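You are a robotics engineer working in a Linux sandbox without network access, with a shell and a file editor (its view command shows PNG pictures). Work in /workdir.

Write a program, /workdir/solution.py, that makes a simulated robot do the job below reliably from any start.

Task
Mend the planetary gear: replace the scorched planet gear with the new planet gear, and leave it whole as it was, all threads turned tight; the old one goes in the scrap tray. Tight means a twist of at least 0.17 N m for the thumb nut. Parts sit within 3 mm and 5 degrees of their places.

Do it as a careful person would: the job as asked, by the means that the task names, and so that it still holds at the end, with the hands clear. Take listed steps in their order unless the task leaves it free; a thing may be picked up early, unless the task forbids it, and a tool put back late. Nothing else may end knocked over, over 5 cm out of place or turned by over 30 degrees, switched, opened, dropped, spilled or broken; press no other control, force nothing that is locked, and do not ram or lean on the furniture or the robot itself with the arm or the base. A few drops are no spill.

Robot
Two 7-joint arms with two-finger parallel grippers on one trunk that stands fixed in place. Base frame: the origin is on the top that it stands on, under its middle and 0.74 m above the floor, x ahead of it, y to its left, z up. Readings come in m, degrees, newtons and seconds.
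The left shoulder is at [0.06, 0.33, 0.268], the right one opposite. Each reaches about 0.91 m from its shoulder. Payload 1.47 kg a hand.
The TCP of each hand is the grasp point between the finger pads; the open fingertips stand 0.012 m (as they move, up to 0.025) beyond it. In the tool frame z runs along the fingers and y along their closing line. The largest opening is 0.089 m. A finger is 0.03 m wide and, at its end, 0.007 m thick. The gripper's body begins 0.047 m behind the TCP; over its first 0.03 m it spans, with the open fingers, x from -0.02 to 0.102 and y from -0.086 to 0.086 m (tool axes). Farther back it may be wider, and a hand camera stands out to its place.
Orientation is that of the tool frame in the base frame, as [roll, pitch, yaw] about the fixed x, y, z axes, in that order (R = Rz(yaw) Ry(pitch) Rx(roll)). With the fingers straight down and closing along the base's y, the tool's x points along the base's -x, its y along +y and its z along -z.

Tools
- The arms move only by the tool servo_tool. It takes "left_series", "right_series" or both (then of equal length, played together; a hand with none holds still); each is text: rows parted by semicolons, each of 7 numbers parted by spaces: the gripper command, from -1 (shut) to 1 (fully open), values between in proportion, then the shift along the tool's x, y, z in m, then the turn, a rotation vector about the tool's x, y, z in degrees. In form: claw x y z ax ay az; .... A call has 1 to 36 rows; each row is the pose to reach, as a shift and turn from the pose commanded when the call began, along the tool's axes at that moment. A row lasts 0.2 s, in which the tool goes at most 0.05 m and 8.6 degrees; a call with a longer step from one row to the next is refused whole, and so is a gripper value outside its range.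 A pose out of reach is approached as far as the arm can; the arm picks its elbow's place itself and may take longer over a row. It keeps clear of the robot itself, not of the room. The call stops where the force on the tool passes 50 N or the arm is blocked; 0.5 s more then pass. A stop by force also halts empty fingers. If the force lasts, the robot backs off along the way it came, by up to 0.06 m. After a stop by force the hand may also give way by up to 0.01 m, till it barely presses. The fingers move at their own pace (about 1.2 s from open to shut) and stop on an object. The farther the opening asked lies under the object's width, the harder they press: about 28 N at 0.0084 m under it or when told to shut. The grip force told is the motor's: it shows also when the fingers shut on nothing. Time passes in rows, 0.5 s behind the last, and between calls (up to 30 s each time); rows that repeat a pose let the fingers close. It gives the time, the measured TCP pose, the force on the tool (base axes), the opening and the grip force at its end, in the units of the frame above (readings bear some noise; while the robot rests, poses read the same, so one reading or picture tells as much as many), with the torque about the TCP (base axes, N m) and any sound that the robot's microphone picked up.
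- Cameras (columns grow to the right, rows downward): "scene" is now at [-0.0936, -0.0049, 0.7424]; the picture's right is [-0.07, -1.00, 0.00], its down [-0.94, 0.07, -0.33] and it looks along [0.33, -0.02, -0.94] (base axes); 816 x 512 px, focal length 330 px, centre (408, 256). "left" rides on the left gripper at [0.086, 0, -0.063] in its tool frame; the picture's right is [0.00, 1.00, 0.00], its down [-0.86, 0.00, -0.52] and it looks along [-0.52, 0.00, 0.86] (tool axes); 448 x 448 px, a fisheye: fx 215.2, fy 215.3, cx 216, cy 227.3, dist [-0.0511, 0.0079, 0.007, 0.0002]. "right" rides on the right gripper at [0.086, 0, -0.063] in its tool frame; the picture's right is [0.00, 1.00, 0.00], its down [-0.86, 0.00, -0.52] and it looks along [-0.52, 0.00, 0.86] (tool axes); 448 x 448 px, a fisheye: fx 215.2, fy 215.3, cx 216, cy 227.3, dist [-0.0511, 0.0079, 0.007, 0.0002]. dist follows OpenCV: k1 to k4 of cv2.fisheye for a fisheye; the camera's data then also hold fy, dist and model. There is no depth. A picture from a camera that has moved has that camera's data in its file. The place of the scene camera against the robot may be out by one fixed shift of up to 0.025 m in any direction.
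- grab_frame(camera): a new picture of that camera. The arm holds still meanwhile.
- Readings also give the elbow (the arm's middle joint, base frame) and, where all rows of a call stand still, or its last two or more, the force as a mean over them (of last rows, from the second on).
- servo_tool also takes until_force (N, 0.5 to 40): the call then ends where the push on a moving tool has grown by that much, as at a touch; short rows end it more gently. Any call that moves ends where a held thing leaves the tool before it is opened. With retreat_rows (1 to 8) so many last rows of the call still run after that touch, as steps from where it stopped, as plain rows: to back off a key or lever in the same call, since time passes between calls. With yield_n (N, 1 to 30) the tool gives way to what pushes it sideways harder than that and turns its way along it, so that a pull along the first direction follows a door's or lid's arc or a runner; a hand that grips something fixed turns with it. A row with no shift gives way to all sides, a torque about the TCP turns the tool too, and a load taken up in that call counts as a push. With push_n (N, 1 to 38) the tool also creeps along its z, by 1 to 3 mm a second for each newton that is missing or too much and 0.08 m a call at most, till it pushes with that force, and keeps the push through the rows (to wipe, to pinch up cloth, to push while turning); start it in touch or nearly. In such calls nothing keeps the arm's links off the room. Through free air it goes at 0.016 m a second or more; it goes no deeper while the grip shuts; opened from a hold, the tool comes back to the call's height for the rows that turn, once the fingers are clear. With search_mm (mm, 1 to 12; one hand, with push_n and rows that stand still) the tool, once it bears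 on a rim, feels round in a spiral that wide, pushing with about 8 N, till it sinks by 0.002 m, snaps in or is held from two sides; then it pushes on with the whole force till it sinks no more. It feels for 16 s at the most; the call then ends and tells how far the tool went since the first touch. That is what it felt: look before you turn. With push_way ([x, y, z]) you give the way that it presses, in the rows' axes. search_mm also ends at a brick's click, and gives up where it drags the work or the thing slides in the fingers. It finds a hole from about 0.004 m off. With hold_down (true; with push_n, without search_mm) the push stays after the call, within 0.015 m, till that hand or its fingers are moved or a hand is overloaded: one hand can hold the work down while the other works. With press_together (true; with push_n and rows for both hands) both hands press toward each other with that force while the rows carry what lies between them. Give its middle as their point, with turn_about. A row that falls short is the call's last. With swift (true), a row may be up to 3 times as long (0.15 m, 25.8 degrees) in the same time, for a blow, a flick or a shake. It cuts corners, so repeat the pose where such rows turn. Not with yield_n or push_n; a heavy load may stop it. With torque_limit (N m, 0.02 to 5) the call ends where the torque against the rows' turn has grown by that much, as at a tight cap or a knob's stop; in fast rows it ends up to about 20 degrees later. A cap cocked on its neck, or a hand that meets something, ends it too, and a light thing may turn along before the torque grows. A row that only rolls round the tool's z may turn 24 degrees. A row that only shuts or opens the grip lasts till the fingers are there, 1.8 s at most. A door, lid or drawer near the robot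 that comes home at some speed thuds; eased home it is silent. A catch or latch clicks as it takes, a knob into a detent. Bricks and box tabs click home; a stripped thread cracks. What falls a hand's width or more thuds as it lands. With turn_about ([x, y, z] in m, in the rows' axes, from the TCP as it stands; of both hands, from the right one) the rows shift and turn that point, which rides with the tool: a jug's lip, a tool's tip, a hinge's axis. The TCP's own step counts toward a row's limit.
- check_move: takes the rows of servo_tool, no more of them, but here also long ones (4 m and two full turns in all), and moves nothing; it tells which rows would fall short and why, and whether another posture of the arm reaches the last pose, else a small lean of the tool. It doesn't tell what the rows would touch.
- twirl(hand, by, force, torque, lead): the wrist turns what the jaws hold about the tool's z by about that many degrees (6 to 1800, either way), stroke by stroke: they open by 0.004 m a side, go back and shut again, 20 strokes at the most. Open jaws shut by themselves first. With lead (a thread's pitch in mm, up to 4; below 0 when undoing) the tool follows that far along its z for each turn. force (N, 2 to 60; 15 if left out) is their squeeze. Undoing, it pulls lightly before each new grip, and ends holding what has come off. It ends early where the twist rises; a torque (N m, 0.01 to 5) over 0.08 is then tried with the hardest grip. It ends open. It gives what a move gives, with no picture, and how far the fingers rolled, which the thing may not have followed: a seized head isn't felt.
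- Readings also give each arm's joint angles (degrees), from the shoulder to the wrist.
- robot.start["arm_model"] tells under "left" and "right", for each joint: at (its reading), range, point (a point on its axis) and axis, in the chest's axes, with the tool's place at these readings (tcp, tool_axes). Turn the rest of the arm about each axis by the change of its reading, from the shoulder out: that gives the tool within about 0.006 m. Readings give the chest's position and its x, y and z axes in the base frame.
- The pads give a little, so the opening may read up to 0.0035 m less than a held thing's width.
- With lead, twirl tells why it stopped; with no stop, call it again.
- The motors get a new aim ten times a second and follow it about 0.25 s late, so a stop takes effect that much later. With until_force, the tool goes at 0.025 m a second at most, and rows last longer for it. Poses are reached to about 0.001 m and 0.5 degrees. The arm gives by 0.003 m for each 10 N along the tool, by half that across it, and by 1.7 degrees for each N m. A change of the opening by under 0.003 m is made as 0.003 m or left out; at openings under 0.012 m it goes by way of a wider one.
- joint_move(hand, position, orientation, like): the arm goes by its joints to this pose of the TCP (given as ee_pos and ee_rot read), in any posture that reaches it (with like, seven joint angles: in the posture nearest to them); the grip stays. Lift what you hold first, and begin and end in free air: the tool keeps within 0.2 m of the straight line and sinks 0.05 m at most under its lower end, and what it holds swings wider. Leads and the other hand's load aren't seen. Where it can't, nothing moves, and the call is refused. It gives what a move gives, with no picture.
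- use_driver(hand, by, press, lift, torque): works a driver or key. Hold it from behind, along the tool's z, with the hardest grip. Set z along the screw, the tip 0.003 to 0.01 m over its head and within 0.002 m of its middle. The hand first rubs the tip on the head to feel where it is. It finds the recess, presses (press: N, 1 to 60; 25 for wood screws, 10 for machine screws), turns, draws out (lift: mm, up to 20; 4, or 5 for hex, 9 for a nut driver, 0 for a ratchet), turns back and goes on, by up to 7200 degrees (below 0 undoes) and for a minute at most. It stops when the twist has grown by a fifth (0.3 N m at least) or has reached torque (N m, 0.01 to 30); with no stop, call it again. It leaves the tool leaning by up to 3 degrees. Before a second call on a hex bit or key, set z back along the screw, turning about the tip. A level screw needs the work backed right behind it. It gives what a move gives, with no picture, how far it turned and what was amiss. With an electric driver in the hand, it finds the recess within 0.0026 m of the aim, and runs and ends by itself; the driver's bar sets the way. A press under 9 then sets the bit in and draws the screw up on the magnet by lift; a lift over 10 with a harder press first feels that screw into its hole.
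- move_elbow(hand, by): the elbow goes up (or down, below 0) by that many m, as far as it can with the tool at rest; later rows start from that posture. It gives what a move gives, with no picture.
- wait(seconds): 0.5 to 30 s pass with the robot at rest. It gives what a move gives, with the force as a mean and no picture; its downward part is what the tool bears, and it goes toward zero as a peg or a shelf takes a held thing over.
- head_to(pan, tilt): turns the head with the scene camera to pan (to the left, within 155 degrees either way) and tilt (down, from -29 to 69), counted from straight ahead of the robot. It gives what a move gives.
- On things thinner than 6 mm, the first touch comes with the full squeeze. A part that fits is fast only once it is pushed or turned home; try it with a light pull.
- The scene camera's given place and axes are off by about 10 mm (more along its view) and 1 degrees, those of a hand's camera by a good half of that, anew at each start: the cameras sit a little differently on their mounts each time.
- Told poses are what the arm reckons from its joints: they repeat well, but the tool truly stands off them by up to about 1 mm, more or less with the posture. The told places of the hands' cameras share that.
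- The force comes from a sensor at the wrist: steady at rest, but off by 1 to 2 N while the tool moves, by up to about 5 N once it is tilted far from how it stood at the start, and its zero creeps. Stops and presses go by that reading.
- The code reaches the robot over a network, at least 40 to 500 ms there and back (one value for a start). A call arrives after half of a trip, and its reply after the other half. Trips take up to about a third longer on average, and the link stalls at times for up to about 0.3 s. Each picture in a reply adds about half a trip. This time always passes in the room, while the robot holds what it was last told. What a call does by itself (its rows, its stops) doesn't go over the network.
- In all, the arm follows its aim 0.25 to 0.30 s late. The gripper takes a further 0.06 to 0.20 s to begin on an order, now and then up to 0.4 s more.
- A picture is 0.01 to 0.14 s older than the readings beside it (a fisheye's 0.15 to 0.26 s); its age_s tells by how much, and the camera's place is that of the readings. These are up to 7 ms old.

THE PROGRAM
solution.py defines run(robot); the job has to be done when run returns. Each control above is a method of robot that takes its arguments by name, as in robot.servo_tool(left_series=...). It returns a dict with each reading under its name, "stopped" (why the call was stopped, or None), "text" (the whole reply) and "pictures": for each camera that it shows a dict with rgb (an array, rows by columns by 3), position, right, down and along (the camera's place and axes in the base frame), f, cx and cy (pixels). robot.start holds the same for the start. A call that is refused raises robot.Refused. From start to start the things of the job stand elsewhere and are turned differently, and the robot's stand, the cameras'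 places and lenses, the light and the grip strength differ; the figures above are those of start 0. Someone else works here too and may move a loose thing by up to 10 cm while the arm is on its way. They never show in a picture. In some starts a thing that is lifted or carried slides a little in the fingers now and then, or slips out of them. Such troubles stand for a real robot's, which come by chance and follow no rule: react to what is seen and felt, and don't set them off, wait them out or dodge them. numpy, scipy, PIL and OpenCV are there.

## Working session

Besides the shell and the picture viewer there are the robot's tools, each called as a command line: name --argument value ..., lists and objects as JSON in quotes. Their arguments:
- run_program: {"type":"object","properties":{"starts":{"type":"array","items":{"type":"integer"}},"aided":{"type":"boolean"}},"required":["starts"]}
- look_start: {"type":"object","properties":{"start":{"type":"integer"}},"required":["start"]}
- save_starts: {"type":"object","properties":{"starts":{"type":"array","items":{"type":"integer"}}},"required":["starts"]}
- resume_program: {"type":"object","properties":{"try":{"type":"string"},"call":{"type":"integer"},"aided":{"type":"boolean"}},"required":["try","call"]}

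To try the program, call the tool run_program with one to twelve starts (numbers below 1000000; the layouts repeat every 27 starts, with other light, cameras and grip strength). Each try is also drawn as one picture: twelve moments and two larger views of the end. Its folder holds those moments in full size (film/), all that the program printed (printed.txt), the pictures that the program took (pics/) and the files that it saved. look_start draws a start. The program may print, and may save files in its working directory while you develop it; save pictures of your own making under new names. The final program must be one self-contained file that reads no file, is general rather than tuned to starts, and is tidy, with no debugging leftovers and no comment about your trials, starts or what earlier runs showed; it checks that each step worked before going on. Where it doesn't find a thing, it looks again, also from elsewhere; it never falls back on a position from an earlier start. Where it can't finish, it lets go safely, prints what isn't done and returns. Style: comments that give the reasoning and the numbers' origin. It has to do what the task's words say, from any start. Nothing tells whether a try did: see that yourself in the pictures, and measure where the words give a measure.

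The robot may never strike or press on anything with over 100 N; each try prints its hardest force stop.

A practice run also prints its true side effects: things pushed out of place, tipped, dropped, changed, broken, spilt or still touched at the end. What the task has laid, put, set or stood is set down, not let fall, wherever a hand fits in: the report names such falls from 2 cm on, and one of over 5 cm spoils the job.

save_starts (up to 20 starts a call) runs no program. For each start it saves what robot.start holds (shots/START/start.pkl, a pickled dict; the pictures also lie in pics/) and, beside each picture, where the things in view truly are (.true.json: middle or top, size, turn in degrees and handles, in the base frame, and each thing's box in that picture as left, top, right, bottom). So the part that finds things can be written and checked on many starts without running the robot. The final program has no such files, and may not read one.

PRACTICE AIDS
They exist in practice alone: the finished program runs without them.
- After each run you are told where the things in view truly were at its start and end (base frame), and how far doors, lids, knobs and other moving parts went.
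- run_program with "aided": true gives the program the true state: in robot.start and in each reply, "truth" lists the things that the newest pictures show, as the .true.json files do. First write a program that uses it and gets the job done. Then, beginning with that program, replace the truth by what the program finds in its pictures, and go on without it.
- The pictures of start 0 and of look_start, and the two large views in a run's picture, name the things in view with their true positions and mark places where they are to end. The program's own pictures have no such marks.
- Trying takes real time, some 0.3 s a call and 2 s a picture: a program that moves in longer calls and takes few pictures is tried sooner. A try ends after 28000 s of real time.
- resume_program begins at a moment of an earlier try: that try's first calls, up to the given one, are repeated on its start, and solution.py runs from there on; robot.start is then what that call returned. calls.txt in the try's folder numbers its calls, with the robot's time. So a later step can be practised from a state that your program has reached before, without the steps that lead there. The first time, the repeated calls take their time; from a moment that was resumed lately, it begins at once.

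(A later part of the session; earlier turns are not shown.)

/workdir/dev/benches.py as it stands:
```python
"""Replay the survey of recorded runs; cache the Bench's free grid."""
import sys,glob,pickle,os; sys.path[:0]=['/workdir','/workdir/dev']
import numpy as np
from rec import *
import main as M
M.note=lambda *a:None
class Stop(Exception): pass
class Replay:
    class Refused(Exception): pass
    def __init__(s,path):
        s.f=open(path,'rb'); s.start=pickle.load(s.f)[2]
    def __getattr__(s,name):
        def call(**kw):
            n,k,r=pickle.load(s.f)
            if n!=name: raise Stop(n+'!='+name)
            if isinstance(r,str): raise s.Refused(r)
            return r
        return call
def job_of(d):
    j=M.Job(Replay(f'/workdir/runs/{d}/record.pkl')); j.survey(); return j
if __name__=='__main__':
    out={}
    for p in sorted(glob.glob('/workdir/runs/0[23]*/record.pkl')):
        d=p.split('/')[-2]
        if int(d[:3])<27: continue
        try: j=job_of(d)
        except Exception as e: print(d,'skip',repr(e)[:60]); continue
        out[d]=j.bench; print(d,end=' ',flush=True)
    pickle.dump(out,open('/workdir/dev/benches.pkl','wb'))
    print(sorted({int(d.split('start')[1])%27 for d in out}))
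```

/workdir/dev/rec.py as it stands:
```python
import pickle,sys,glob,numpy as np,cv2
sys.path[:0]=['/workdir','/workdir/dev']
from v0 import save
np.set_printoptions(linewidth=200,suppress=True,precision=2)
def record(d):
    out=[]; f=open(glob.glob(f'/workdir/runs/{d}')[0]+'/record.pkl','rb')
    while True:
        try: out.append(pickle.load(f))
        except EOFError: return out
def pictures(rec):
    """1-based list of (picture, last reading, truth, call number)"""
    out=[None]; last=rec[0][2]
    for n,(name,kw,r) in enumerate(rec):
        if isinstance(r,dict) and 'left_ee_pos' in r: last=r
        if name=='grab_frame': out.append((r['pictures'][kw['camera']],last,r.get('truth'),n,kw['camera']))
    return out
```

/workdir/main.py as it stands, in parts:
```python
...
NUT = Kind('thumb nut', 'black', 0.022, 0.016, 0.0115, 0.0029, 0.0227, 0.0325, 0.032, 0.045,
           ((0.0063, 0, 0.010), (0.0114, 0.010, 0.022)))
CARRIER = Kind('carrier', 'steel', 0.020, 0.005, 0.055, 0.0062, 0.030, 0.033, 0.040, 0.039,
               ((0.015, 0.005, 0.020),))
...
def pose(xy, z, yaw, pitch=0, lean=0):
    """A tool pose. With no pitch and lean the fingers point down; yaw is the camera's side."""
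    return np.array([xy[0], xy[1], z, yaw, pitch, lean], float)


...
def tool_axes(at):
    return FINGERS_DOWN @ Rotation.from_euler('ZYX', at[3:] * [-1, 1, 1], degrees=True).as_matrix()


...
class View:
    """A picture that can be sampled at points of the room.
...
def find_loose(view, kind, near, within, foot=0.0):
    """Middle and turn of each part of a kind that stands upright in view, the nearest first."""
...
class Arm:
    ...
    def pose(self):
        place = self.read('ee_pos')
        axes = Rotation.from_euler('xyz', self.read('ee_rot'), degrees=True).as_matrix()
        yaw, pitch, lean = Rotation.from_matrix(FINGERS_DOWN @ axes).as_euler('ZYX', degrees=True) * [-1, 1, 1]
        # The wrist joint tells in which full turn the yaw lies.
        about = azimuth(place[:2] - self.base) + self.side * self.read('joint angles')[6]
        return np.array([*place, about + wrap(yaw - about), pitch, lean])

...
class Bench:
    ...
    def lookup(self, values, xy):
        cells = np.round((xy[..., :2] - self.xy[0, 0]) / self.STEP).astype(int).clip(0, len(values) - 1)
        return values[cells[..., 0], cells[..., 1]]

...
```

```bash
cd /workdir && grep -v margin runs/055_start16/log.txt | cut -c1-170 | head -40 && cat > dev/p16.py <<'E'
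import sys; sys.path[:0]=['/workdir','/workdir/dev']
from benches import *
from main import *
np.set_printoptions(precision=3,suppress=True)
d='055_start16'; j=job_of(d); P=pictures(record(d)); arm=j.arm
for k in range(27,62):
    pic,last,truth,n,cam=P[k]; arm.reply=last; at=arm.pose()
    v=View(dict(pic,position=at[:3]+tool_axes(at)@arm.lens),arm.mount,arm.mat); v.clear[310:]=False
    if k<46: print(k,cam,at[:4],[(c,float(j.bench.lookup(j.bench.leaflet,c))) for c,_ in find_loose(v,NUT,arm.centre,0.35)])
    else: print(k,cam,at[:4],'carrier',[c for c,_ in find_loose(v,CARRIER,np.array([0.3,-0.2]),0.2)])
E
python dev/p16.py
```

```text
  72s c60 p13 gripped hand wheel expected [-0.0003 -0.0001] seen [-0.0007 -0.0001] above 0.0002
  74s c61 p13 SOUND (heard: pop)
  79s c65 p14 over spot hand wheel [0.1104 -0.1065] 0.0000 0.0395
  83s c67 p14 set down hand wheel -0.0004 True
  86s c71 p15 parked (([0.1115 -0.1068], -0.8593)) [0.1108 -0.1066] -0.0000
 100s c82 p16 gripped thumb nut expected [0.0008 -0.0002] seen [0.0005 -0.0001] above 0.0001
 188s c103 p16 unscrewed 15
 196s c109 p17 over spot thumb nut [0.2424 -0.1745] -112.5000 0.0396
 201s c111 p17 set down thumb nut -0.0003 True
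 204s c115 p18 parked (([0.2422 -0.1747], 0.0000)) [0.2424 -0.1744] -41.1000
 212s c123 p19 gripped thumb nut expected [-0.0001 -0.0003] seen [-0.0007 0.0001] above 0.0000
 301s c144 p19 unscrewed 15
 310s c150 p20 over spot thumb nut [0.1744 0.1655] -90.0000 0.0401
 315s c152 p20 set down thumb nut -0.0004 True
 319s c156 p21 parked (([0.1743 0.1649], 0.0000)) [0.1750 0.1661] -18.5000
 326s c164 p22 gripped thumb nut expected [0.0003 -0.0009] seen [-0.0002 -0.0001] above 0.0001
 415s c185 p22 unscrewed 15
 429s c192 p23 over spot thumb nut [0.3024 -0.2025] -90.0000 0.0404
 433s c194 p23 set down thumb nut 0.0001 True
 436s c198 p24 parked (([0.3026 -0.2022], 0.0000)) [0.3031 -0.2027] -18.3000
 452s c209 p25 gripped carrier expected [-0.0004 0.0001] seen [-0.0001 -0.0001] above 0.0003
 464s c215 p26 over spot carrier [0.3464 -0.2825] 0.0000 0.0396
 468s c217 p26 set down carrier 0.0017 True
 472s c221 p27 parked (([0.3474 -0.2823], 6.0000)) [0.3473 -0.2821] -119.8708
 702s c445 p83 moved thumb nut [0.1544 0.0935] [0.3038 -0.2032]
 722s c459 p86 picked thumb nut expected [0.0003 -0.0000] seen [-0.0000 -0.0001]
 734s c465 p87 over spot thumb nut [0.2104 0.1975] -157.5000 0.0399
 738s c467 p87 set down thumb nut -0.0006 True
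 741s c471 p88 parked (([0.2091 0.1970], 0.0000)) [0.2099 0.1977] -67.7000
 750s c474 p88 END
27 left [ 0.347 -0.282  0.075  0.   ] [(array([ 0.303, -0.203]), 0.0)]
28 left [0.204 0.033 0.201 0.1  ] [(array([ 0.304, -0.203]), 0.0)]
29 left [ 0.189  0.069  0.201 45.   ] [(array([0.174, 0.165]), 0.0), (array([ 0.304, -0.203]), 0.0)]
30 left [0.204 0.034 0.2   0.3  ] [(array([ 0.304, -0.204]), 0.0)]
31 left [ 0.19   0.069  0.2   44.9  ] [(array([0.087, 0.11 ]), 0.0), (array([0.174, 0.165]), 0.0), (array([ 0.188, -0.176]), 0.0), (array([ 0.305, -0.203]), 0.0)]
32 left [ 0.159  0.084  0.2   85.1  ] [(array([0.083, 0.11 ]), 0.0), (array([0.174, 0.165]), 0.0)]
33 left [  0.189  -0.002   0.2   -44.8  ] [(array([0.174, 0.164]), 0.0), (array([ 0.304, -0.203]), 0.0)]
34 left [  0.159  -0.017   0.2   -84.8  ] [(array([ 0.303, -0.202]), 0.0)]
35 left [0.264 0.034 0.184 0.2  ] [(array([0.175, 0.164]), 0.0), (array([ 0.096, -0.136]), 0.0)]
36 left [ 0.232  0.111  0.185 45.   ] [(array([0.175, 0.165]), 0.0)]
37 left [ 0.164  0.143  0.16  84.8  ] [(array([0.174, 0.165]), 0.0)]
38 left [  0.232  -0.044   0.185 -45.1  ] [(array([0.174, 0.164]), 0.0), (array([ 0.304, -0.202]), 0.0)]
39 left [  0.164  -0.076   0.16  -84.9  ] [(array([ 0.303, -0.202]), 0.0)]
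40 left [0.205 0.034 0.3   0.1  ] [(array([0.174, 0.165]), 0.0), (array([ 0.304, -0.203]), 0.0)]
41 left [ 0.19   0.069  0.3   45.   ] [(array([0.174, 0.165]), 0.0), (array([ 0.304, -0.202]), 0.0)]
42 left [ 0.159  0.083  0.3   85.   ] [(array([0.174, 0.165]), 0.0)]
43 left [  0.19   -0.002   0.3   -45.1  ] [(array([ 0.304, -0.202]), 0.0)]
44 left [  0.158  -0.016   0.3   -85.   ] []
45 left [0.204 0.034 0.2   0.   ] [(array([0.175, 0.164]), 0.0), (array([ 0.305, -0.203]), 0.0), (array([ 0.096, -0.271]), 0.0)]
46 left [ 0.19   0.069  0.2   44.9  ] carrier []
47 left [ 0.205  0.033  0.2   -0.   ] carrier []
48 left [ 0.189  0.069  0.2   44.8  ] carrier []
49 left [ 0.159  0.083  0.2   84.8  ] carrier []
50 left [  0.189  -0.002   0.2   -44.9  ] carrier []
51 left [  0.159  -0.017   0.2   -84.8  ] carrier []
52 left [ 0.264  0.033  0.185 -0.   ] carrier []
53 left [ 0.232  0.111  0.185 44.9  ] carrier []
54 left [ 0.164  0.143  0.16  85.   ] carrier []
55 left [  0.232  -0.044   0.184 -45.   ] carrier []
56 left [  0.164  -0.076   0.16  -84.7  ] carrier []
57 left [0.204 0.034 0.3   0.   ] carrier []
58 left [ 0.189  0.069  0.3   45.1  ] carrier []
59 left [ 0.159  0.084  0.3   84.9  ] carrier []
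60 left [  0.19   -0.002   0.3   -44.9  ] carrier []
61 left [  0.159  -0.016   0.3   -85.   ] carrier [array([ 0.348, -0.281])]
```

```bash
cd /workdir && python - <<'E'
import sys; sys.path[:0]=['/workdir','/workdir/dev']
from rec import *
rec=record('055_start16'); prev=None
for n,(name,kw,r) in enumerate(rec):
    if not isinstance(r,dict): continue
    if name=='grab_frame' and n>110 and n<250:
        print(n,'PIC',[(t['centre'],t['tilt']) for t in r['truth'] if t['name']=='thumb nut' and t['centre'][1]<-0.05])
    elif 'left_ee_pos' in r and name!='check_move' and 185<n<230: print(n,name,round(r['t']),r['left_ee_pos'],r['left_ee_rot'],r['left_finger_gap'],r['left_ft_force'],r['stopped'] and r['stopped'][:40])
E
```

```text
115 PIC [([0.243, -0.173, 0.011], 0)]
123 PIC [([0.243, -0.173, 0.011], 0)]
150 PIC [([0.243, -0.173, 0.011], 0)]
156 PIC [([0.243, -0.173, 0.011], 0)]
164 PIC [([0.243, -0.173, 0.011], 0)]
186 servo_tool 416 [0.1321, 0.0727, 0.0957] [180.0, -0.1, 71.3] 0.0227 [-0.1, -0.1, 0.2] None
188 servo_tool 421 [0.1316, 0.0724, 0.0967] [179.9, -0.1, -74.5] 0.0227 [-0.3, 0.3, 0.2] None
189 servo_tool 426 [0.2715, -0.1524, 0.145] [-179.9, -0.2, -90.0] 0.0227 [-0.2, 0.1, 0.4] None
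190 servo_tool 428 [0.3026, -0.2026, 0.0725] [-179.9, -0.2, -90.0] 0.0227 [0.0, 0.3, 0.5] None
191 wait 429 [0.3028, -0.2023, 0.073] [-179.9, -0.2, -90.0] 0.0227 [-0.3, 0.1, 0.3] None
192 PIC [([0.304, -0.201, 0.051], 0), ([0.243, -0.173, 0.011], 0)]
193 servo_tool 431 [0.3026, -0.2024, 0.0406] [-179.9, -0.2, -90.0] 0.0227 [-0.2, 0.0, 0.5] None
194 servo_tool 433 [0.3032, -0.2029, 0.0327] [-179.9, -0.2, -90.0] 0.0227 [0.3, 0.1, 1.0] stopped in row 6 (left hand): the force 
195 servo_tool 434 [0.3032, -0.2029, 0.0327] [-179.9, -0.2, -90.0] 0.0388 [-0.2, 0.1, 0.7] None
196 servo_tool 435 [0.3027, -0.2024, 0.0734] [-179.9, -0.2, -90.0] 0.0388 [0.1, 0.3, 0.6] None
197 wait 436 [0.3027, -0.2023, 0.0732] [-179.9, -0.2, -90.0] 0.0388 [0.1, 0.4, 0.5] None
198 PIC [([0.304, -0.201, 0.011], 0), ([0.186, -0.21, 0.011], 90)]
200 servo_tool 441 [0.154, 0.0336, 0.1257] [-180.0, 0.1, -7.4] 0.0388 [-0.1, 0.1, 0.3] None
201 servo_tool 442 [0.1541, 0.0335, 0.1257] [-180.0, 0.1, -0.2] 0.0388 [-0.3, 0.4, 0.4] None
202 servo_tool 444 [0.1539, 0.0334, 0.0922] [180.0, 0.1, -0.3] 0.0388 [0.0, 0.2, 0.5] None
203 servo_tool 445 [0.155, 0.0334, 0.0923] [180.0, 0.1, -0.3] 0.0388 [-0.4, 0.1, 0.3] None
204 servo_tool 447 [0.1537, 0.0338, 0.0924] [180.0, 0.1, -0.3] 0.0388 [-0.3, 0.2, 0.5] None
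205 servo_tool 448 [0.155, 0.0332, 0.0923] [180.0, 0.1, -0.3] 0.0388 [-0.2, 0.3, 0.6] None
206 servo_tool 450 [0.1548, 0.0332, 0.0724] [180.0, 0.1, -0.3] 0.0388 [-0.1, 0.4, 0.7] None
207 servo_tool 451 [0.1548, 0.0334, 0.0723] [180.0, 0.1, -0.3] 0.0301 [-0.4, 0.4, 0.7] None
208 wait 452 [0.1548, 0.0334, 0.0723] [180.0, 0.1, -0.3] 0.0301 [-0.3, 0.4, 0.6] None
209 PIC [([0.304, -0.201, 0.011], 0), ([0.186, -0.21, 0.011], 90)]
210 servo_tool 455 [0.1545, 0.0332, 0.1194] [179.9, 0.1, -0.3] 0.0301 [0.0, 0.4, -0.2] None
212 servo_tool 460 [0.259, -0.1931, 0.1777] [-180.0, 0.0, 0.1] 0.0297 [-0.2, 0.3, -0.3] None
213 servo_tool 463 [0.3465, -0.2818, 0.0723] [-180.0, 0.0, 0.0] 0.0297 [-0.3, 0.3, -0.2] None
214 wait 464 [0.3468, -0.2816, 0.0729] [-180.0, -0.1, 0.0] 0.0297 [-0.4, 0.4, -0.1] None
215 PIC [([0.304, -0.201, 0.011], 0), ([0.186, -0.21, 0.011], 90)]
216 servo_tool 467 [0.3472, -0.2819, 0.0413] [-180.0, 0.0, 0.0] 0.0297 [0.0, 0.4, 0.1] None
217 servo_tool 468 [0.3474, -0.282, 0.035] [-180.0, 0.0, 0.0] 0.0297 [-0.1, 0.3, 0.8] stopped in row 6 (left hand): the force 
218 servo_tool 470 [0.3474, -0.282, 0.0349] [-180.0, 0.0, 0.0] 0.0458 [0.0, 0.7, 0.4] None
219 servo_tool 471 [0.3473, -0.282, 0.0749] [-180.0, 0.0, 0.0] 0.0458 [-0.1, 0.3, 0.3] None
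220 wait 472 [0.3474, -0.2823, 0.075] [-180.0, 0.0, 0.0] 0.0458 [0.0, 0.4, 0.4] None
221 PIC [([0.304, -0.201, 0.011], 0), ([0.186, -0.21, 0.011], 90)]
223 servo_tool 476 [0.204, 0.0326, 0.2006] [-179.9, 0.0, 0.1] 0.0889 [0.0, 0.1, 0.6] None
224 wait 478 [0.204, 0.0326, 0.2006] [-179.9, 0.0, 0.1] 0.0889 [-0.1, 0.4, 0.7] None
225 PIC [([0.304, -0.201, 0.011], 0), ([0.186, -0.21, 0.011], 90)]
227 servo_tool 481 [0.1888, 0.0686, 0.2006] [-179.9, -0.3, 45.0] 0.0889 [-0.1, 0.4, 0.5] None
228 wait 482 [0.1888, 0.0686, 0.2007] [-179.9, -0.3, 45.0] 0.0889 [0.0, 0.1, 0.4] None
229 PIC [([0.304, -0.201, 0.011], 0), ([0.186, -0.21, 0.011], 90)]
233 PIC [([0.304, -0.201, 0.011], 0), ([0.186, -0.21, 0.011], 90)]
237 PIC [([0.304, -0.201, 0.011], 0), ([0.186, -0.21, 0.011], 90)]
241 PIC [([0.304, -0.201, 0.011], 0), ([0.186, -0.21, 0.011], 90)]
245 PIC [([0.304, -0.201, 0.011], 0), ([0.186, -0.21, 0.011], 90)]
249 PIC [([0.304, -0.201, 0.011], 0), ([0.186, -0.21, 0.011], 90)]
```

```bash
cd /workdir; ls; ls old; cp old/final_v14.py solution.py; wc -l solution.py; diff -r src old/src_v14 | head -200; cat build.sh; cat dev/final.py
```

```text
__pycache__
build.sh
dev
final.py
main.py
old
pics
runs
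shots
solution.py
src
start0
tool_over.py
final_v13.py
final_v14.py
src_v1
src_v10
src_v11
src_v12
src_v13
src_v14
src_v2
src_v3
src_v4
src_v5
src_v6
src_v6b
src_v7
src_v8
src_v9
1893 solution.py
diff -r src/d_job.py old/src_v14/d_job.py
263,264c263,264
<     def sightings(self, view, part, within):
<         """Middle and turn of what may be the part, the nearest first; not of other nuts or the plate's bolts."""
---
>     def sight(self, view, part, within):
>         """The part's middle and turn in this view. Other nuts and the plate's bolts are passed over."""
266,268c266,269
<         return [(centre, turn) for centre, turn in find_loose(view, part.kind, part.place, within)
<                 if all(length(centre - other) > 0.01 for other in others)
<                 and self.bench.lookup(self.bench.off_plate, centre) > 0.004]
---
>         found = [(centre, turn) for centre, turn in find_loose(view, part.kind, part.place, within)
>                  if all(length(centre - other) > 0.01 for other in others)
>                  and self.bench.lookup(self.bench.off_plate, centre) > 0.004]
>         return found[0] if found else None
282,294d282
<     def search_for(self, part):
<         """Sightings on which two views agree: from afar, any dark spot or printed nut may pass for a real one."""
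<         earlier = []
< 
<         def seen_twice(view):
<             found = [(centre, turn) for centre, turn in self.sightings(view, part, 0.35)
<                      if self.bench.lookup(self.bench.leaflet, centre) == 0]
<             again = [(centre, turn) for centre, turn in found if any(length(centre - old) < 0.008 for old in earlier)]
<             earlier.extend(centre for centre, _ in found)
<             return again
< 
<         return self.search(seen_twice)
< 
309,312c297,300
<             found = self.sightings(view, part, 0.13)
<             if not found:
<                 found, over = self.search_for(part), None
<                 if not found:
---
>             found = self.sight(view, part, 0.13)
>             if found is None:
>                 found, over = self.search(lambda view: self.sight(view, part, 0.35)), None
>                 if found is None:
314,316c302,303
<             place, turn = found[0]
<             if length(place - part.place) > 0.012:
<                 note('moved', kind.name, part.place, place)
---
>             if length(found[0] - part.place) > 0.012:
>                 note('moved', kind.name, part.place, found[0])
319c306
<             part.place = place
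---
>             part.place = found[0]
322c309
<                 part.turn += wrap(turn - part.turn, 120)
---
>                 part.turn += wrap(found[1] - part.turn, 120)
599c586
<         found = self.sightings(arm.look(), part, 0.03) if abs(hold.pitch) < 20 else []
---
>         found = self.sight(arm.look(), part, 0.03) if abs(hold.pitch) < 20 else None
601c588
<         if not found:
---
>         if found is None:
603c590
<         part.place, part.rounds = found[0][0], 0
---
>         part.place, part.rounds = found[0], 0
cat src/a_head.py src/b_vision.py src/c_arm.py src/d_job.py > main.py
cat main.py src/z_dev.py > solution.py
python -c "import ast;ast.parse(open('solution.py').read())"
"""main.py without the note() calls -> final.py; lists unused names."""
import ast,re
src=open('main.py').read(); lines=src.split('\n'); drop=set()
for n in ast.walk(ast.parse(src)):
    if isinstance(n,ast.Expr) and isinstance(n.value,ast.Call) and getattr(n.value.func,'id','')=='note': drop|=set(range(n.lineno-1,n.end_lineno))
out='\n'.join(l for k,l in enumerate(lines) if k not in drop).rstrip('\n')+'\n'
tree=ast.parse(out); open('final.py','w').write(out)
assert 'note(' not in out
for f in ast.walk(tree):
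    if isinstance(f,ast.FunctionDef):
        st={n.id for n in ast.walk(f) if isinstance(n,ast.Name) and isinstance(n.ctx,ast.Store)}|{a.arg for a in f.args.args}
        ld={n.id for n in ast.walk(f) if isinstance(n,ast.Name) and isinstance(n.ctx,ast.Load)}
        if st-ld-{'_'}: print('unused in',f.name,st-ld-{'_'})
        if len(re.findall(r'\b'+f.name+r'\b',out))<2: print('never called',f.name)
for n in tree.body:
    names=[t.id for x in getattr(n,'targets',[]) for t in ast.walk(x) if isinstance(t,ast.Name)]+[(a.asname or a.name) for a in getattr(n,'names',[])]
    for name in names:
        if len(re.findall(r'\b'+name+r'\b',out))<2: print('unused global',name)
for a in {n.attr for n in ast.walk(tree) if isinstance(n,ast.Attribute) and isinstance(n.ctx,ast.Store)}-{n.attr for n in ast.walk(tree) if isinstance(n,ast.Attribute) and isinstance(n.ctx,ast.Load)}: print('attr never read',a)
print(len(out.split('\n')),'lines')
```

```bash
cd /workdir; sed -n 1,420p src/d_job.py
```

```text
# ---------------------------------------------------------------------------------- the job

@dataclass
class Part:
    kind: Kind
    stud: float = None        # azimuth of its stud; None for the parts on the sun's shaft
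    place: np.ndarray = None  # where it was last known to be loose; None while it is in the gear
    turn: float = 0.0         # azimuth of a tooth or arm; for the wheel, its turn since it came off
    twist: float = 0.0        # in N m, to which a nut has been tightened
    astray: bool = False      # it is somewhere about `place`, and may lie anyhow
    rounds: int = 0           # how often it has been picked up askew since it last stood upright
    balks: list = field(default_factory=list)  # the tool's angles and the width of each grip that failed

    def balked(self, at, width):
        """A cost that steers away from the grips that have failed, and a little from all that are as wide."""
        return sum(0.01 if length(wrap(at[3:] - tried)) < 20 else 0.003 for tried, wide in self.balks if wide == width)


@dataclass
class Hold:
    """How a part sits in the fingers."""
    part: Part
    hang: float          # its foot below the TCP
    offset: np.ndarray   # its middle from the TCP, in the axes of a tool at yaw 0
    turn: float          # its turn against the tool's yaw
    pitch: float = 0.0   # of the tool, for setting it down

    def tool_pose(self, xy, foot, yaw):
        return pose(xy - turned(self.offset, yaw), foot + self.hang, yaw, self.pitch)

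    def points(self):
        """Points all over the part's top and underside, in the tool's frame."""
        kind = self.part.kind
        disc = [self.offset + radius * unit(angle) for radius in np.linspace(0, kind.radius, 5)
                for angle in range(0, 360, 15)]
        points = [(*xy, z - self.hang) for xy in disc for z in (0, kind.height)]
        return np.array(points) @ tool_axes(pose((0, 0), 0, 0, self.pitch))


def best_grip(part, middle, axes, piece, yaw, pitch):
    """Cost, tool pose and hold for taking a part that lies anyhow by one of its round pieces, or None.

    The fingers close level and across the part's axis, so that the hand rights it by changing its
    pitch, as far as the bench allows; what tilt is left takes another round.
    """
    kind, axis, (radius, bottom, top) = part.kind, axes[:, 2], piece
    skew = abs(axis[:2] @ unit(yaw + 90))
    if skew > 0.2:
        return None
    upright = wrap(pitch + azimuth([axis[2], axis[:2] @ unit(yaw)]))
    tool = tool_axes(pose((0, 0), 0, yaw, pitch))
    ends = {end: tool_axes(pose((0, 0), 0, 0, end)) for end in np.clip(upright, END_PITCHES, PITCHES[-1])}
    # In the tool's axes, from the piece's middle: the part's middle, its body, and the piece's axis.
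    centre = (kind.height - bottom - top) / 2 * axis @ tool
    body = centre + np.linspace(solid(kind), np.roll(solid(kind), 9, 1), 5).reshape(-1, 3) @ axes.T @ tool
    spine = np.linspace(-0.5, 0.5, 9)[:, None] * (top - bottom) * axis @ tool
    hand, tip, ways = hand_points(2 * radius), fingertip(2 * radius), []
    for x, z, end in itertools.product((0, -0.008, 0.008), tip - np.array([0.01, 0.007, 0.004, 0.002, -0.001]), ends):
        spot = np.array([x, 0, z])
        at = np.r_[middle - tool @ (spot + centre), yaw, pitch, 0]
        # The pads must bear on 6 mm of the piece, and nothing wider may come between the fingers.
        reach = tip - 0.004 * abs(math.sin(math.radians(upright)))
        held = (top - bottom) * np.mean((abs(x + spine[:, 0]) < 0.012) & (z + spine[:, 2] < reach))
        wider = (abs(body[:, 1]) > radius + 0.004) & (abs(x + body[:, 0]) < 0.016) & (z + body[:, 2] < tip + 0.001)
        if held > 0.006 and not wider.any() and at[2] + (hand @ tool[2]).min() > 0.002:
            hang = -((spot + body) @ ends[end][2]).min()
            drop = max(-(hand @ ends[end][2]).min() - hang, 0)
            # In m of crowding: 10 degrees of tilt left count as 2 mm, and so does a drop of 3 mm at the end.
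            cost = (2e-4 * abs(upright - end) + 0.7 * drop + 0.4 * max(0.011 - held, 0) + 0.1 * (abs(x) + z - tip)
                    + 3e-5 * (abs(pitch) + abs(end)) + 0.005 * skew + 1e-5 * abs(yaw))
            # A nut topples from 24 degrees on, and falls back as it lay unless it is turned by over 60.
            cost += 0.01 * (kind is NUT and abs(upright - end) > 20 and abs(end - pitch) < 65)
            offset = (ends[end] @ (spot + centre))[:2] * [1, 0]
            ways.append((cost, at, Hold(part, hang + drop, offset, part.turn - yaw, end)))
    return min(ways, key=lambda way: way[0], default=None)


def end_grips(part, middle, axes, yaws):
    """The same for taking a lying nut by its ends. That rights nothing, but it gets the nut out of a corner."""
    z = fingertip(NUT.height) + 0.003
    return [(0.025 + 0.1 * abs(aside), pose(middle[:2] - aside * unit(yaw), z, yaw), Hold(part, z, aside * unit(0), 0))
            for yaw in yaws for aside in (0, -0.005, 0.005, -0.01, 0.01) if abs(axes[:2, 2] @ unit(yaw)) < 0.1]


# Beyond these pitches the hand's body would reach lower than its fingers.
PITCHES = (-25, -12, 0, 12, 25, 38, 50, 60)
# Setting down, a part that hangs low leaves room for more. An upturned planet needs that,
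# as it falls back onto its hub unless it is turned by over 80 degrees at one go.
END_PITCHES = (-25, -42)
# How much wider than a fallen part the fingers open: its place is known to 3 mm.
CLEARANCE = 0.011
# Where to try next when a part bears on a rim: rings of 0.7 and 1.4 mm round the aim.
PROBES = [np.zeros(2)] * 2 + [0.0007 * ring * unit(60 * k / ring) for ring in (1, 2) for k in range(6 * ring)]
# Degrees of one stroke on a nut: six rows of pure roll.
STROKE = 143
# At each step. Righting a nut that lies on its head alone takes five.
ATTEMPTS = 20


class Job:
    def __init__(self, robot):
        self.robot = robot
        self.arms = [Arm(robot, 'left'), Arm(robot, 'right')]
        self.arm = self.bench = self.hold = None
        self.mesh = None  # how the gears stood at first, as the turn of the scorched planet
        self.ridge = None  # how the wheel stood at first, as the azimuth of one of its ridges
        self.falls_in = 0  # how often that planet has been found fallen into the tray
        self.wheel, self.carrier, self.old, self.new = Part(WHEEL), Part(CARRIER), Part(OLD), Part(NEW)
        self.nuts = [Part(NUT) for _ in range(3)]
        self.parts = [self.wheel, *self.nuts, self.carrier, self.old, self.new]

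    # ------------------------------------------------------------ getting to know the bench

    def survey(self):
        """Find the gear and what belongs to it; failing that, from another side and with the other hand."""
        for attempt, (pan, tilt) in enumerate(((0, 69), (0, 50), (40, 60), (-40, 60))):
            try:
                for arm in self.arms:
                    arm.stand_by()
                self.robot.head_to(pan=pan, tilt=tilt)
                self.robot.wait(seconds=0.5)
                return self.take_stock(View(self.robot.grab_frame(camera='scene')['pictures']['scene']), attempt % 2)
            except Trouble as trouble:
                note('MISHAP survey', repr(trouble))
                mishap = trouble
        raise mishap

    def take_stock(self, scene, swap_arms):
        """Place things roughly by the scene camera, then finely by a hand's."""
        # The patch searched is all that both arms can reach in front of the robot.
        ring = find_ring(scene, np.array([0.25, 0]), 0.4)
        if ring is None:
            raise Trouble('the planetary gear is not to be seen')
        centre = ring[0]
        scene.learn_mat(centre)
        spares, tray = find_shapes(scene, NEW, centre, 0.45), find_tray(scene, centre, 0.45)
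        # An arm can't work close to its own base, so the one across from the spare gear begins.
        far_side = spares[0] if spares else tray[0] if tray else centre
        self.bring_in(self.arms[int(far_side[1] > centre[1]) ^ swap_arms], centre)
        views = self.calibrate(centre)

        # The scene camera is out by up to 0.035 m; the ring shows by how much.
        shift = centre - self.arm.centre
        # What that camera has missed is searched for later, beginning over the gear.
        self.new.place = spares[0] - shift if spares else self.arm.centre
        self.bench = Bench(self.arm.centre, tray[0] - shift if tray else self.arm.centre, views, scene, shift)
        for nut, stud in zip(self.nuts, find_studs(views, self.arm.centre)):
            nut.stud = stud
        self.old.stud = self.new.stud = self.carrier.turn = self.nuts[0].stud
        self.mesh = meshing_turn(views[0], self.arm.centre, self.old.stud)

    def bring_in(self, arm, centre):
        """Put an arm to work over the gear, at a height from which its camera takes in the mat round it."""
        if self.arm not in (None, arm):
            self.arm.stand_by()
        self.arm = arm
        arm.lift_clear()
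        arm.swing(pose(centre + [0.05, 0], 0.36, 0))
        arm.go(pose(centre, 0.22, 0), opening=WIDE)

    def calibrate(self, centre):
        """Calibrate the hand camera on the ring gear; returns the views taken."""
        arm = self.arm
        views = [arm.look()]
        ring = find_ring(views[0], centre, 0.09)
        if ring is None:
            raise Trouble('the hand camera does not see the ring gear')
        # Rolls show where the tool's axis lies, shifts give the scale and the camera's own roll.
        for shift, z, yaw in (((0, 0), 0.135, 0), ((0, -0.04), 0.135, -65), ((0.04, 0), 0.135, -65),
                              ((0, 0.04), 0.135, -65), ((0, 0.04), 0.135, 0), ((0, 0.04), 0.135, 65),
                              ((0.04, 0), 0.135, 65), ((0, -0.04), 0.135, 65), ((0, -0.04), 0.135, 0),
                              ((0, 0), 0.112, 0)):
            path = line(arm.aim, pose(ring[0] + shift, z, yaw))
            if arm.can(path):
                arm.follow(path)
                views.append(arm.look())
        arm.rise(TRAVEL)
        arm.mount, arm.centre = fit_mount([view.picture for view in views], ring[0])
        for view in views:
            view.place, view.axes = view.mounted(arm.mount)
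        views[0].learn_mat(arm.centre)
        arm.mat = views[0].mat
        for view in views:
            view.mat = arm.mat
        return views

    def seat(self, part):
        return self.arm.centre + (0 if part.stud is None else STUD_RADIUS * unit(part.stud))

    def others(self, part):
        """Kind and middle of each other part whose place is known, the two sound planets included."""
        known = [(NEW, np.r_[self.seat(nut), NEW.seat + NEW.height / 2]) for nut in self.nuts[1:]]
        for other in self.parts:
            if other is not part and not other.astray:
                xy, foot = (self.seat(other), other.kind.seat) if other.place is None else (other.place, 0)
                known.append((other.kind, np.r_[xy, foot + other.kind.height / 2]))
        return known

    def heights(self, part):
        """The bench's heights, with the shaft, the studs and all parts but this one."""
        posts = [(self.arm.centre, 0.008, SHAFT_TOP)] + [(self.seat(nut), 0.006, STUD_TOP) for nut in self.nuts]
        posts += [(middle[:2], radius + 0.001, middle[2] - kind.height / 2 + top)
                  for kind, middle in self.others(part) for radius, _, top in kind.stack]
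        if self.carrier.place is None:
            posts += [(self.arm.centre + out * unit(nut.stud), ARM_HALF + 0.002, CARRIER.seat + CARRIER.waist)
                      for nut in self.nuts for out in (0.025, 0.035, STUD_RADIUS)]
        elif part is not self.carrier:
            posts.append((self.carrier.place, CARRIER.radius, CARRIER.waist))
        return self.bench.heights(posts)

    def room(self, part):
        """How far each place on the bench is from anything but this part."""
        return ndimage.distance_transform_edt(self.heights(part) == 0) * Bench.STEP

    # ------------------------------------------------------------ getting about

    def floor(self, poses):
        """The TCP's least heights on its way. A load goes as low as it safely can, just over the
        ring and all that is higher, so that it has not far to fall if it slips."""
        bench, points = self.bench, hand_points(self.arm.read('finger_gap'))
        if self.hold is None:
            low = TRAVEL + 0.035 * self.carrier.astray  # a fallen carrier may stand on edge
        else:
            points = np.r_[points, self.hold.points()]
            heights = ndimage.maximum_filter(self.heights(self.hold.part).clip(RING_TOP), 5)
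            low = np.minimum(poses[:, 2] + bench.clashes(poses, points, heights) + HEADROOM, TRAVEL + 0.02)
        # Only the leaflet stands higher than the gear.
        deep = np.maximum(bench.clashes(poses, points, bench.leaflet), bench.sweeps(poses, self.arm.base))
        return np.maximum(low, poses[:, 2] + deep + 0.006)

    def approach(self, poses, opening=SHUT):
        """Go over the first of these poses that is in reach, and return that pose."""
        for at in poses:
            if self.bench.sweeps([at], self.arm.base)[0] > 0:
                continue
            path = self.arm.route(at, opening, self.floor, 0.04 if self.hold is None else 0.015)
            if path is not None:
                self.arm.follow(path, opening)
                return at
        raise OutOfReach('the arm does not get there')

    def crowding(self, poses, part, opening):
        """For each pose, how far the open hand may reach into things round the part, with 5 mm to spare.

        What comes within 4 and 12 mm of it sideways counts too, but less.
        """
        heights, points = self.heights(part), hand_points(opening)
        return sum(weight * (self.bench.clashes(poses, points, ndimage.maximum_filter(heights, size)) + 0.005).clip(0)
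                   for size, weight in ((1, 0.7), (3, 0.2), (7, 0.1)))

    def ranked(self, poses, part, limit=np.inf):
        """The roomiest poses first, and among equals those with the least yaw."""
        crowding = self.crowding(poses, part, part.kind.opening)
        return [poses[k] for k in np.argsort(crowding + [abs(at[3]) * 1e-5 for at in poses]) if crowding[k] < limit]

    @staticmethod
    def like_yaws(turn, period):
        """The yaws within 120 degrees that differ from turn by whole periods, the least first."""
        return sorted((yaw for yaw in wrap(turn + np.arange(0, 360, period)) if abs(yaw) < 121), key=abs)

    # ------------------------------------------------------------ finding and taking

    def sightings(self, view, part, within):
        """Middle and turn of what may be the part, the nearest first; not of other nuts or the plate's bolts."""
        others = [p.place for p in self.parts if p is not part and p.kind is part.kind and p.place is not None]
        return [(centre, turn) for centre, turn in find_loose(view, part.kind, part.place, within)
                if all(length(centre - other) > 0.01 for other in others)
                and self.bench.lookup(self.bench.off_plate, centre) > 0.004]

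    def search(self, find):
        """Look all round from above until find(view) gives something."""
        for z, shift in ((0.2, 0.05), (0.16, 0.11), (0.3, 0.05)):
            for yaw in (0, 45, 85, -45, -85):
                try:
                    self.approach([pose(self.arm.centre + shift * unit(yaw), z, yaw)], WIDE)
                except OutOfReach:
                    continue
                if found := find(self.arm.look()):
                    return found
        return None

    def search_for(self, part):
        """Sightings on which two views agree: from afar, any dark spot or printed nut may pass for a real one."""
        earlier = []

        def seen_twice(view):
            found = [(centre, turn) for centre, turn in self.sightings(view, part, 0.35)
                     if self.bench.lookup(self.bench.leaflet, centre) == 0]
            again = [(centre, turn) for centre, turn in found if any(length(centre - old) < 0.008 for old in earlier)]
            earlier.extend(centre for centre, _ in found)
            return again

        return self.search(seen_twice)

    def stand_over(self, part):
        """Bring the open hand 0.04 m over a loose part and measure it there; returns the grip pose."""
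        arm, kind, over = self.arm, part.kind, None
        for _ in range(8):
            if over is None:
                self.bench.mark(part.place, kind.radius + 0.003, True)
                poses = [pose(part.place, kind.hang, yaw) for yaw in arm.yaws(part.place)]
                # Wheel and carrier are best taken so that the wrist can put them back turned as they were.
                home = {WHEEL: 0, CARRIER: self.old.stud}.get(kind)
                handy = [at for at in self.ranked(poses, part, 0.007)
                         if home is not None and abs(wrap(at[3] + home - part.turn)) < 80]
                over = self.approach(handy + self.ranked(poses, part), WIDE)
            view = arm.look()
            self.bench.renew(view, arm.aim[:2])
            found = self.sightings(view, part, 0.13)
            if not found:
                found, over = self.search_for(part), None
                if not found:
                    raise Astray(f'the {kind.name} is not to be seen')
            place, turn = found[0]
            if length(place - part.place) > 0.012:
                note('moved', kind.name, part.place, place)
                self.bench.mark(part.place, kind.radius, True)
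                over = None
            part.place = place
            if kind is not WHEEL:
                # A picture tells the turn only up to a whole arm, or six teeth.
                part.turn += wrap(turn - part.turn, 120)
            if over is not None:
                over = pose(part.place, kind.hang, over[3])
                if arm.aim[2] < over[2] + 0.045:
                    return over
                arm.go(pose(over, arm.aim[2], over[3]), opening=kind.opening + 0.02)
                arm.lower(over[2] + 0.04)
        raise Trouble(f'the {kind.name} does not stay in its place')

    def close_on(self, kind, width=None, slack=0.003):
        """Shut the fingers; returns the tool's pose, which may have crept by 1 mm before they touched."""
        gap = self.arm.fingers(SHUT)
        note('margin', 'gap', 1000 * (gap - (width or kind.width)), kind.name)
        if abs(gap - (width or kind.width)) > slack:
            raise Trouble(f'the fingers did not close on the {kind.name}')
        return self.arm.pose()

    def inspect(self, part, hang):
        """A view, and in it the middle of the part in the hand, from the TCP; None if its top is elsewhere."""
        view, at = self.arm.look(), self.arm.pose()
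        top = find_top(view, part.kind, at[:2], at[2] - hang)
        return view, None if top is None else turned(top - at[:2], -at[3])

    def pick_up(self, part):
        """Take a part that stands on the mat."""
        arm, kind = self.arm, part.kind
        over = self.stand_over(part)
        arm.go(pose(over, arm.aim[2], over[3]), opening=kind.opening)
        arm.lower(over[2])
        at = self.close_on(kind)
        # The fingers centre the part along their closing line.
        expected = turned(part.place - at[:2], -at[3]) * [1, 0]
        seen = self.inspect(part, at[2])[1]
        note('picked', kind.name, 'expected', expected, 'seen', seen)
        self.hold = Hold(part, at[2], expected if seen is None else seen, part.turn - at[3])
        self.bench.mark(part.place, kind.radius + 0.006, True)
        arm.rise(at[2] + 0.01, 0.005)

    def take_off(self, part):
        """Lift a part off its stud or shaft; after a slip it may be perched higher than its seat."""
        arm, kind, seat = self.arm, part.kind, self.seat(part)
        z = kind.seat + kind.hang
        if kind is NUT:
            yaws = [-STROKE / 2]
        elif kind in (OLD, NEW):
            # The fingers close along the ring, where there is room for them.
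            yaws = self.like_yaws(part.stud, 180)
        else:
            yaws = self.like_yaws(part.turn, 120) if kind is CARRIER else [0]
        at = self.approach([pose(seat, z, yaw) for yaw in yaws], kind.opening)
        if kind is NUT and not arm.can([at, *roll(at, STROKE)]):
            raise OutOfReach('the wrist has no room to turn the nut')
        arm.settle(at + UP * 0.02)
        if (landed := arm.touch(z, 4, 0.005)) > z + 0.002:
            arm.rise(landed + 0.003)
        at = self.close_on(kind)
        hang = min(at[2] - kind.seat, kind.hang + 0.001)
        view, seen = self.inspect(part, hang)
        note('gripped', kind.name, 'expected', turned(seat - at[:2], -at[3]), 'seen', seen, 'above', at[2] - z)
        if kind is NUT:
            self.unscrew()
        part.place, part.astray = seat, False
        self.hold = Hold(part, hang, np.zeros(2) if seen is None else seen, part.turn - at[3])
        if kind is WHEEL and self.ridge is None:
            self.ridge = self.turn_in_hand(view)
        self.pull_free(hang + HEADROOM + (SHAFT_TOP if part.stud is None else STUD_TOP))

    def pull_free(self, z):
        """Lift the part, or leave it where it is if it resists. Only the wheel's push fit takes a firm pull."""
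        part = self.hold.part
        if self.arm.touch(z, 32 if part.kind is WHEEL else 10, 0.004) < z - 0.003:
            self.hold, part.astray = None, True
            raise Trouble(f'the {part.kind.name} sticks')

    def unscrew(self):
        """Turn the nut off, which takes some 16 strokes. After each, a pull of 3 mm tells if it is free."""
        arm = self.arm
        start, rows = arm.aim.copy(), []
        for stroke in range(24):
            begin = start + UP * LEAD * stroke * STROKE / 360
            end = begin + TURN * STROKE
            rows += [(SHUT, at) for at in [begin, *roll(begin, STROKE), end + UP * 0.003, end + UP * 0.003]]
            if stopped := arm.play(rows):
                raise Trouble(stopped)
            if arm.read('ft_force')[2] > -2.5 and not arm.holds_fast():
                note('unscrewed', stroke)
                return
            end = end + UP * LEAD * STROKE / 360
            rows = [(SHUT, end)] + [(NUT.opening, at) for at in [end, *roll(end, -STROKE)]]
        raise Trouble('a thumb nut does not come off')

    def stand_on_mat(self, part):
        """See that a part stands upright on the mat, wherever it is now."""
        if part.astray:
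            self.retrieve(part)
        elif part.place is None:
            self.take_off(part)
        if self.hold is not None:
            self.park()
```

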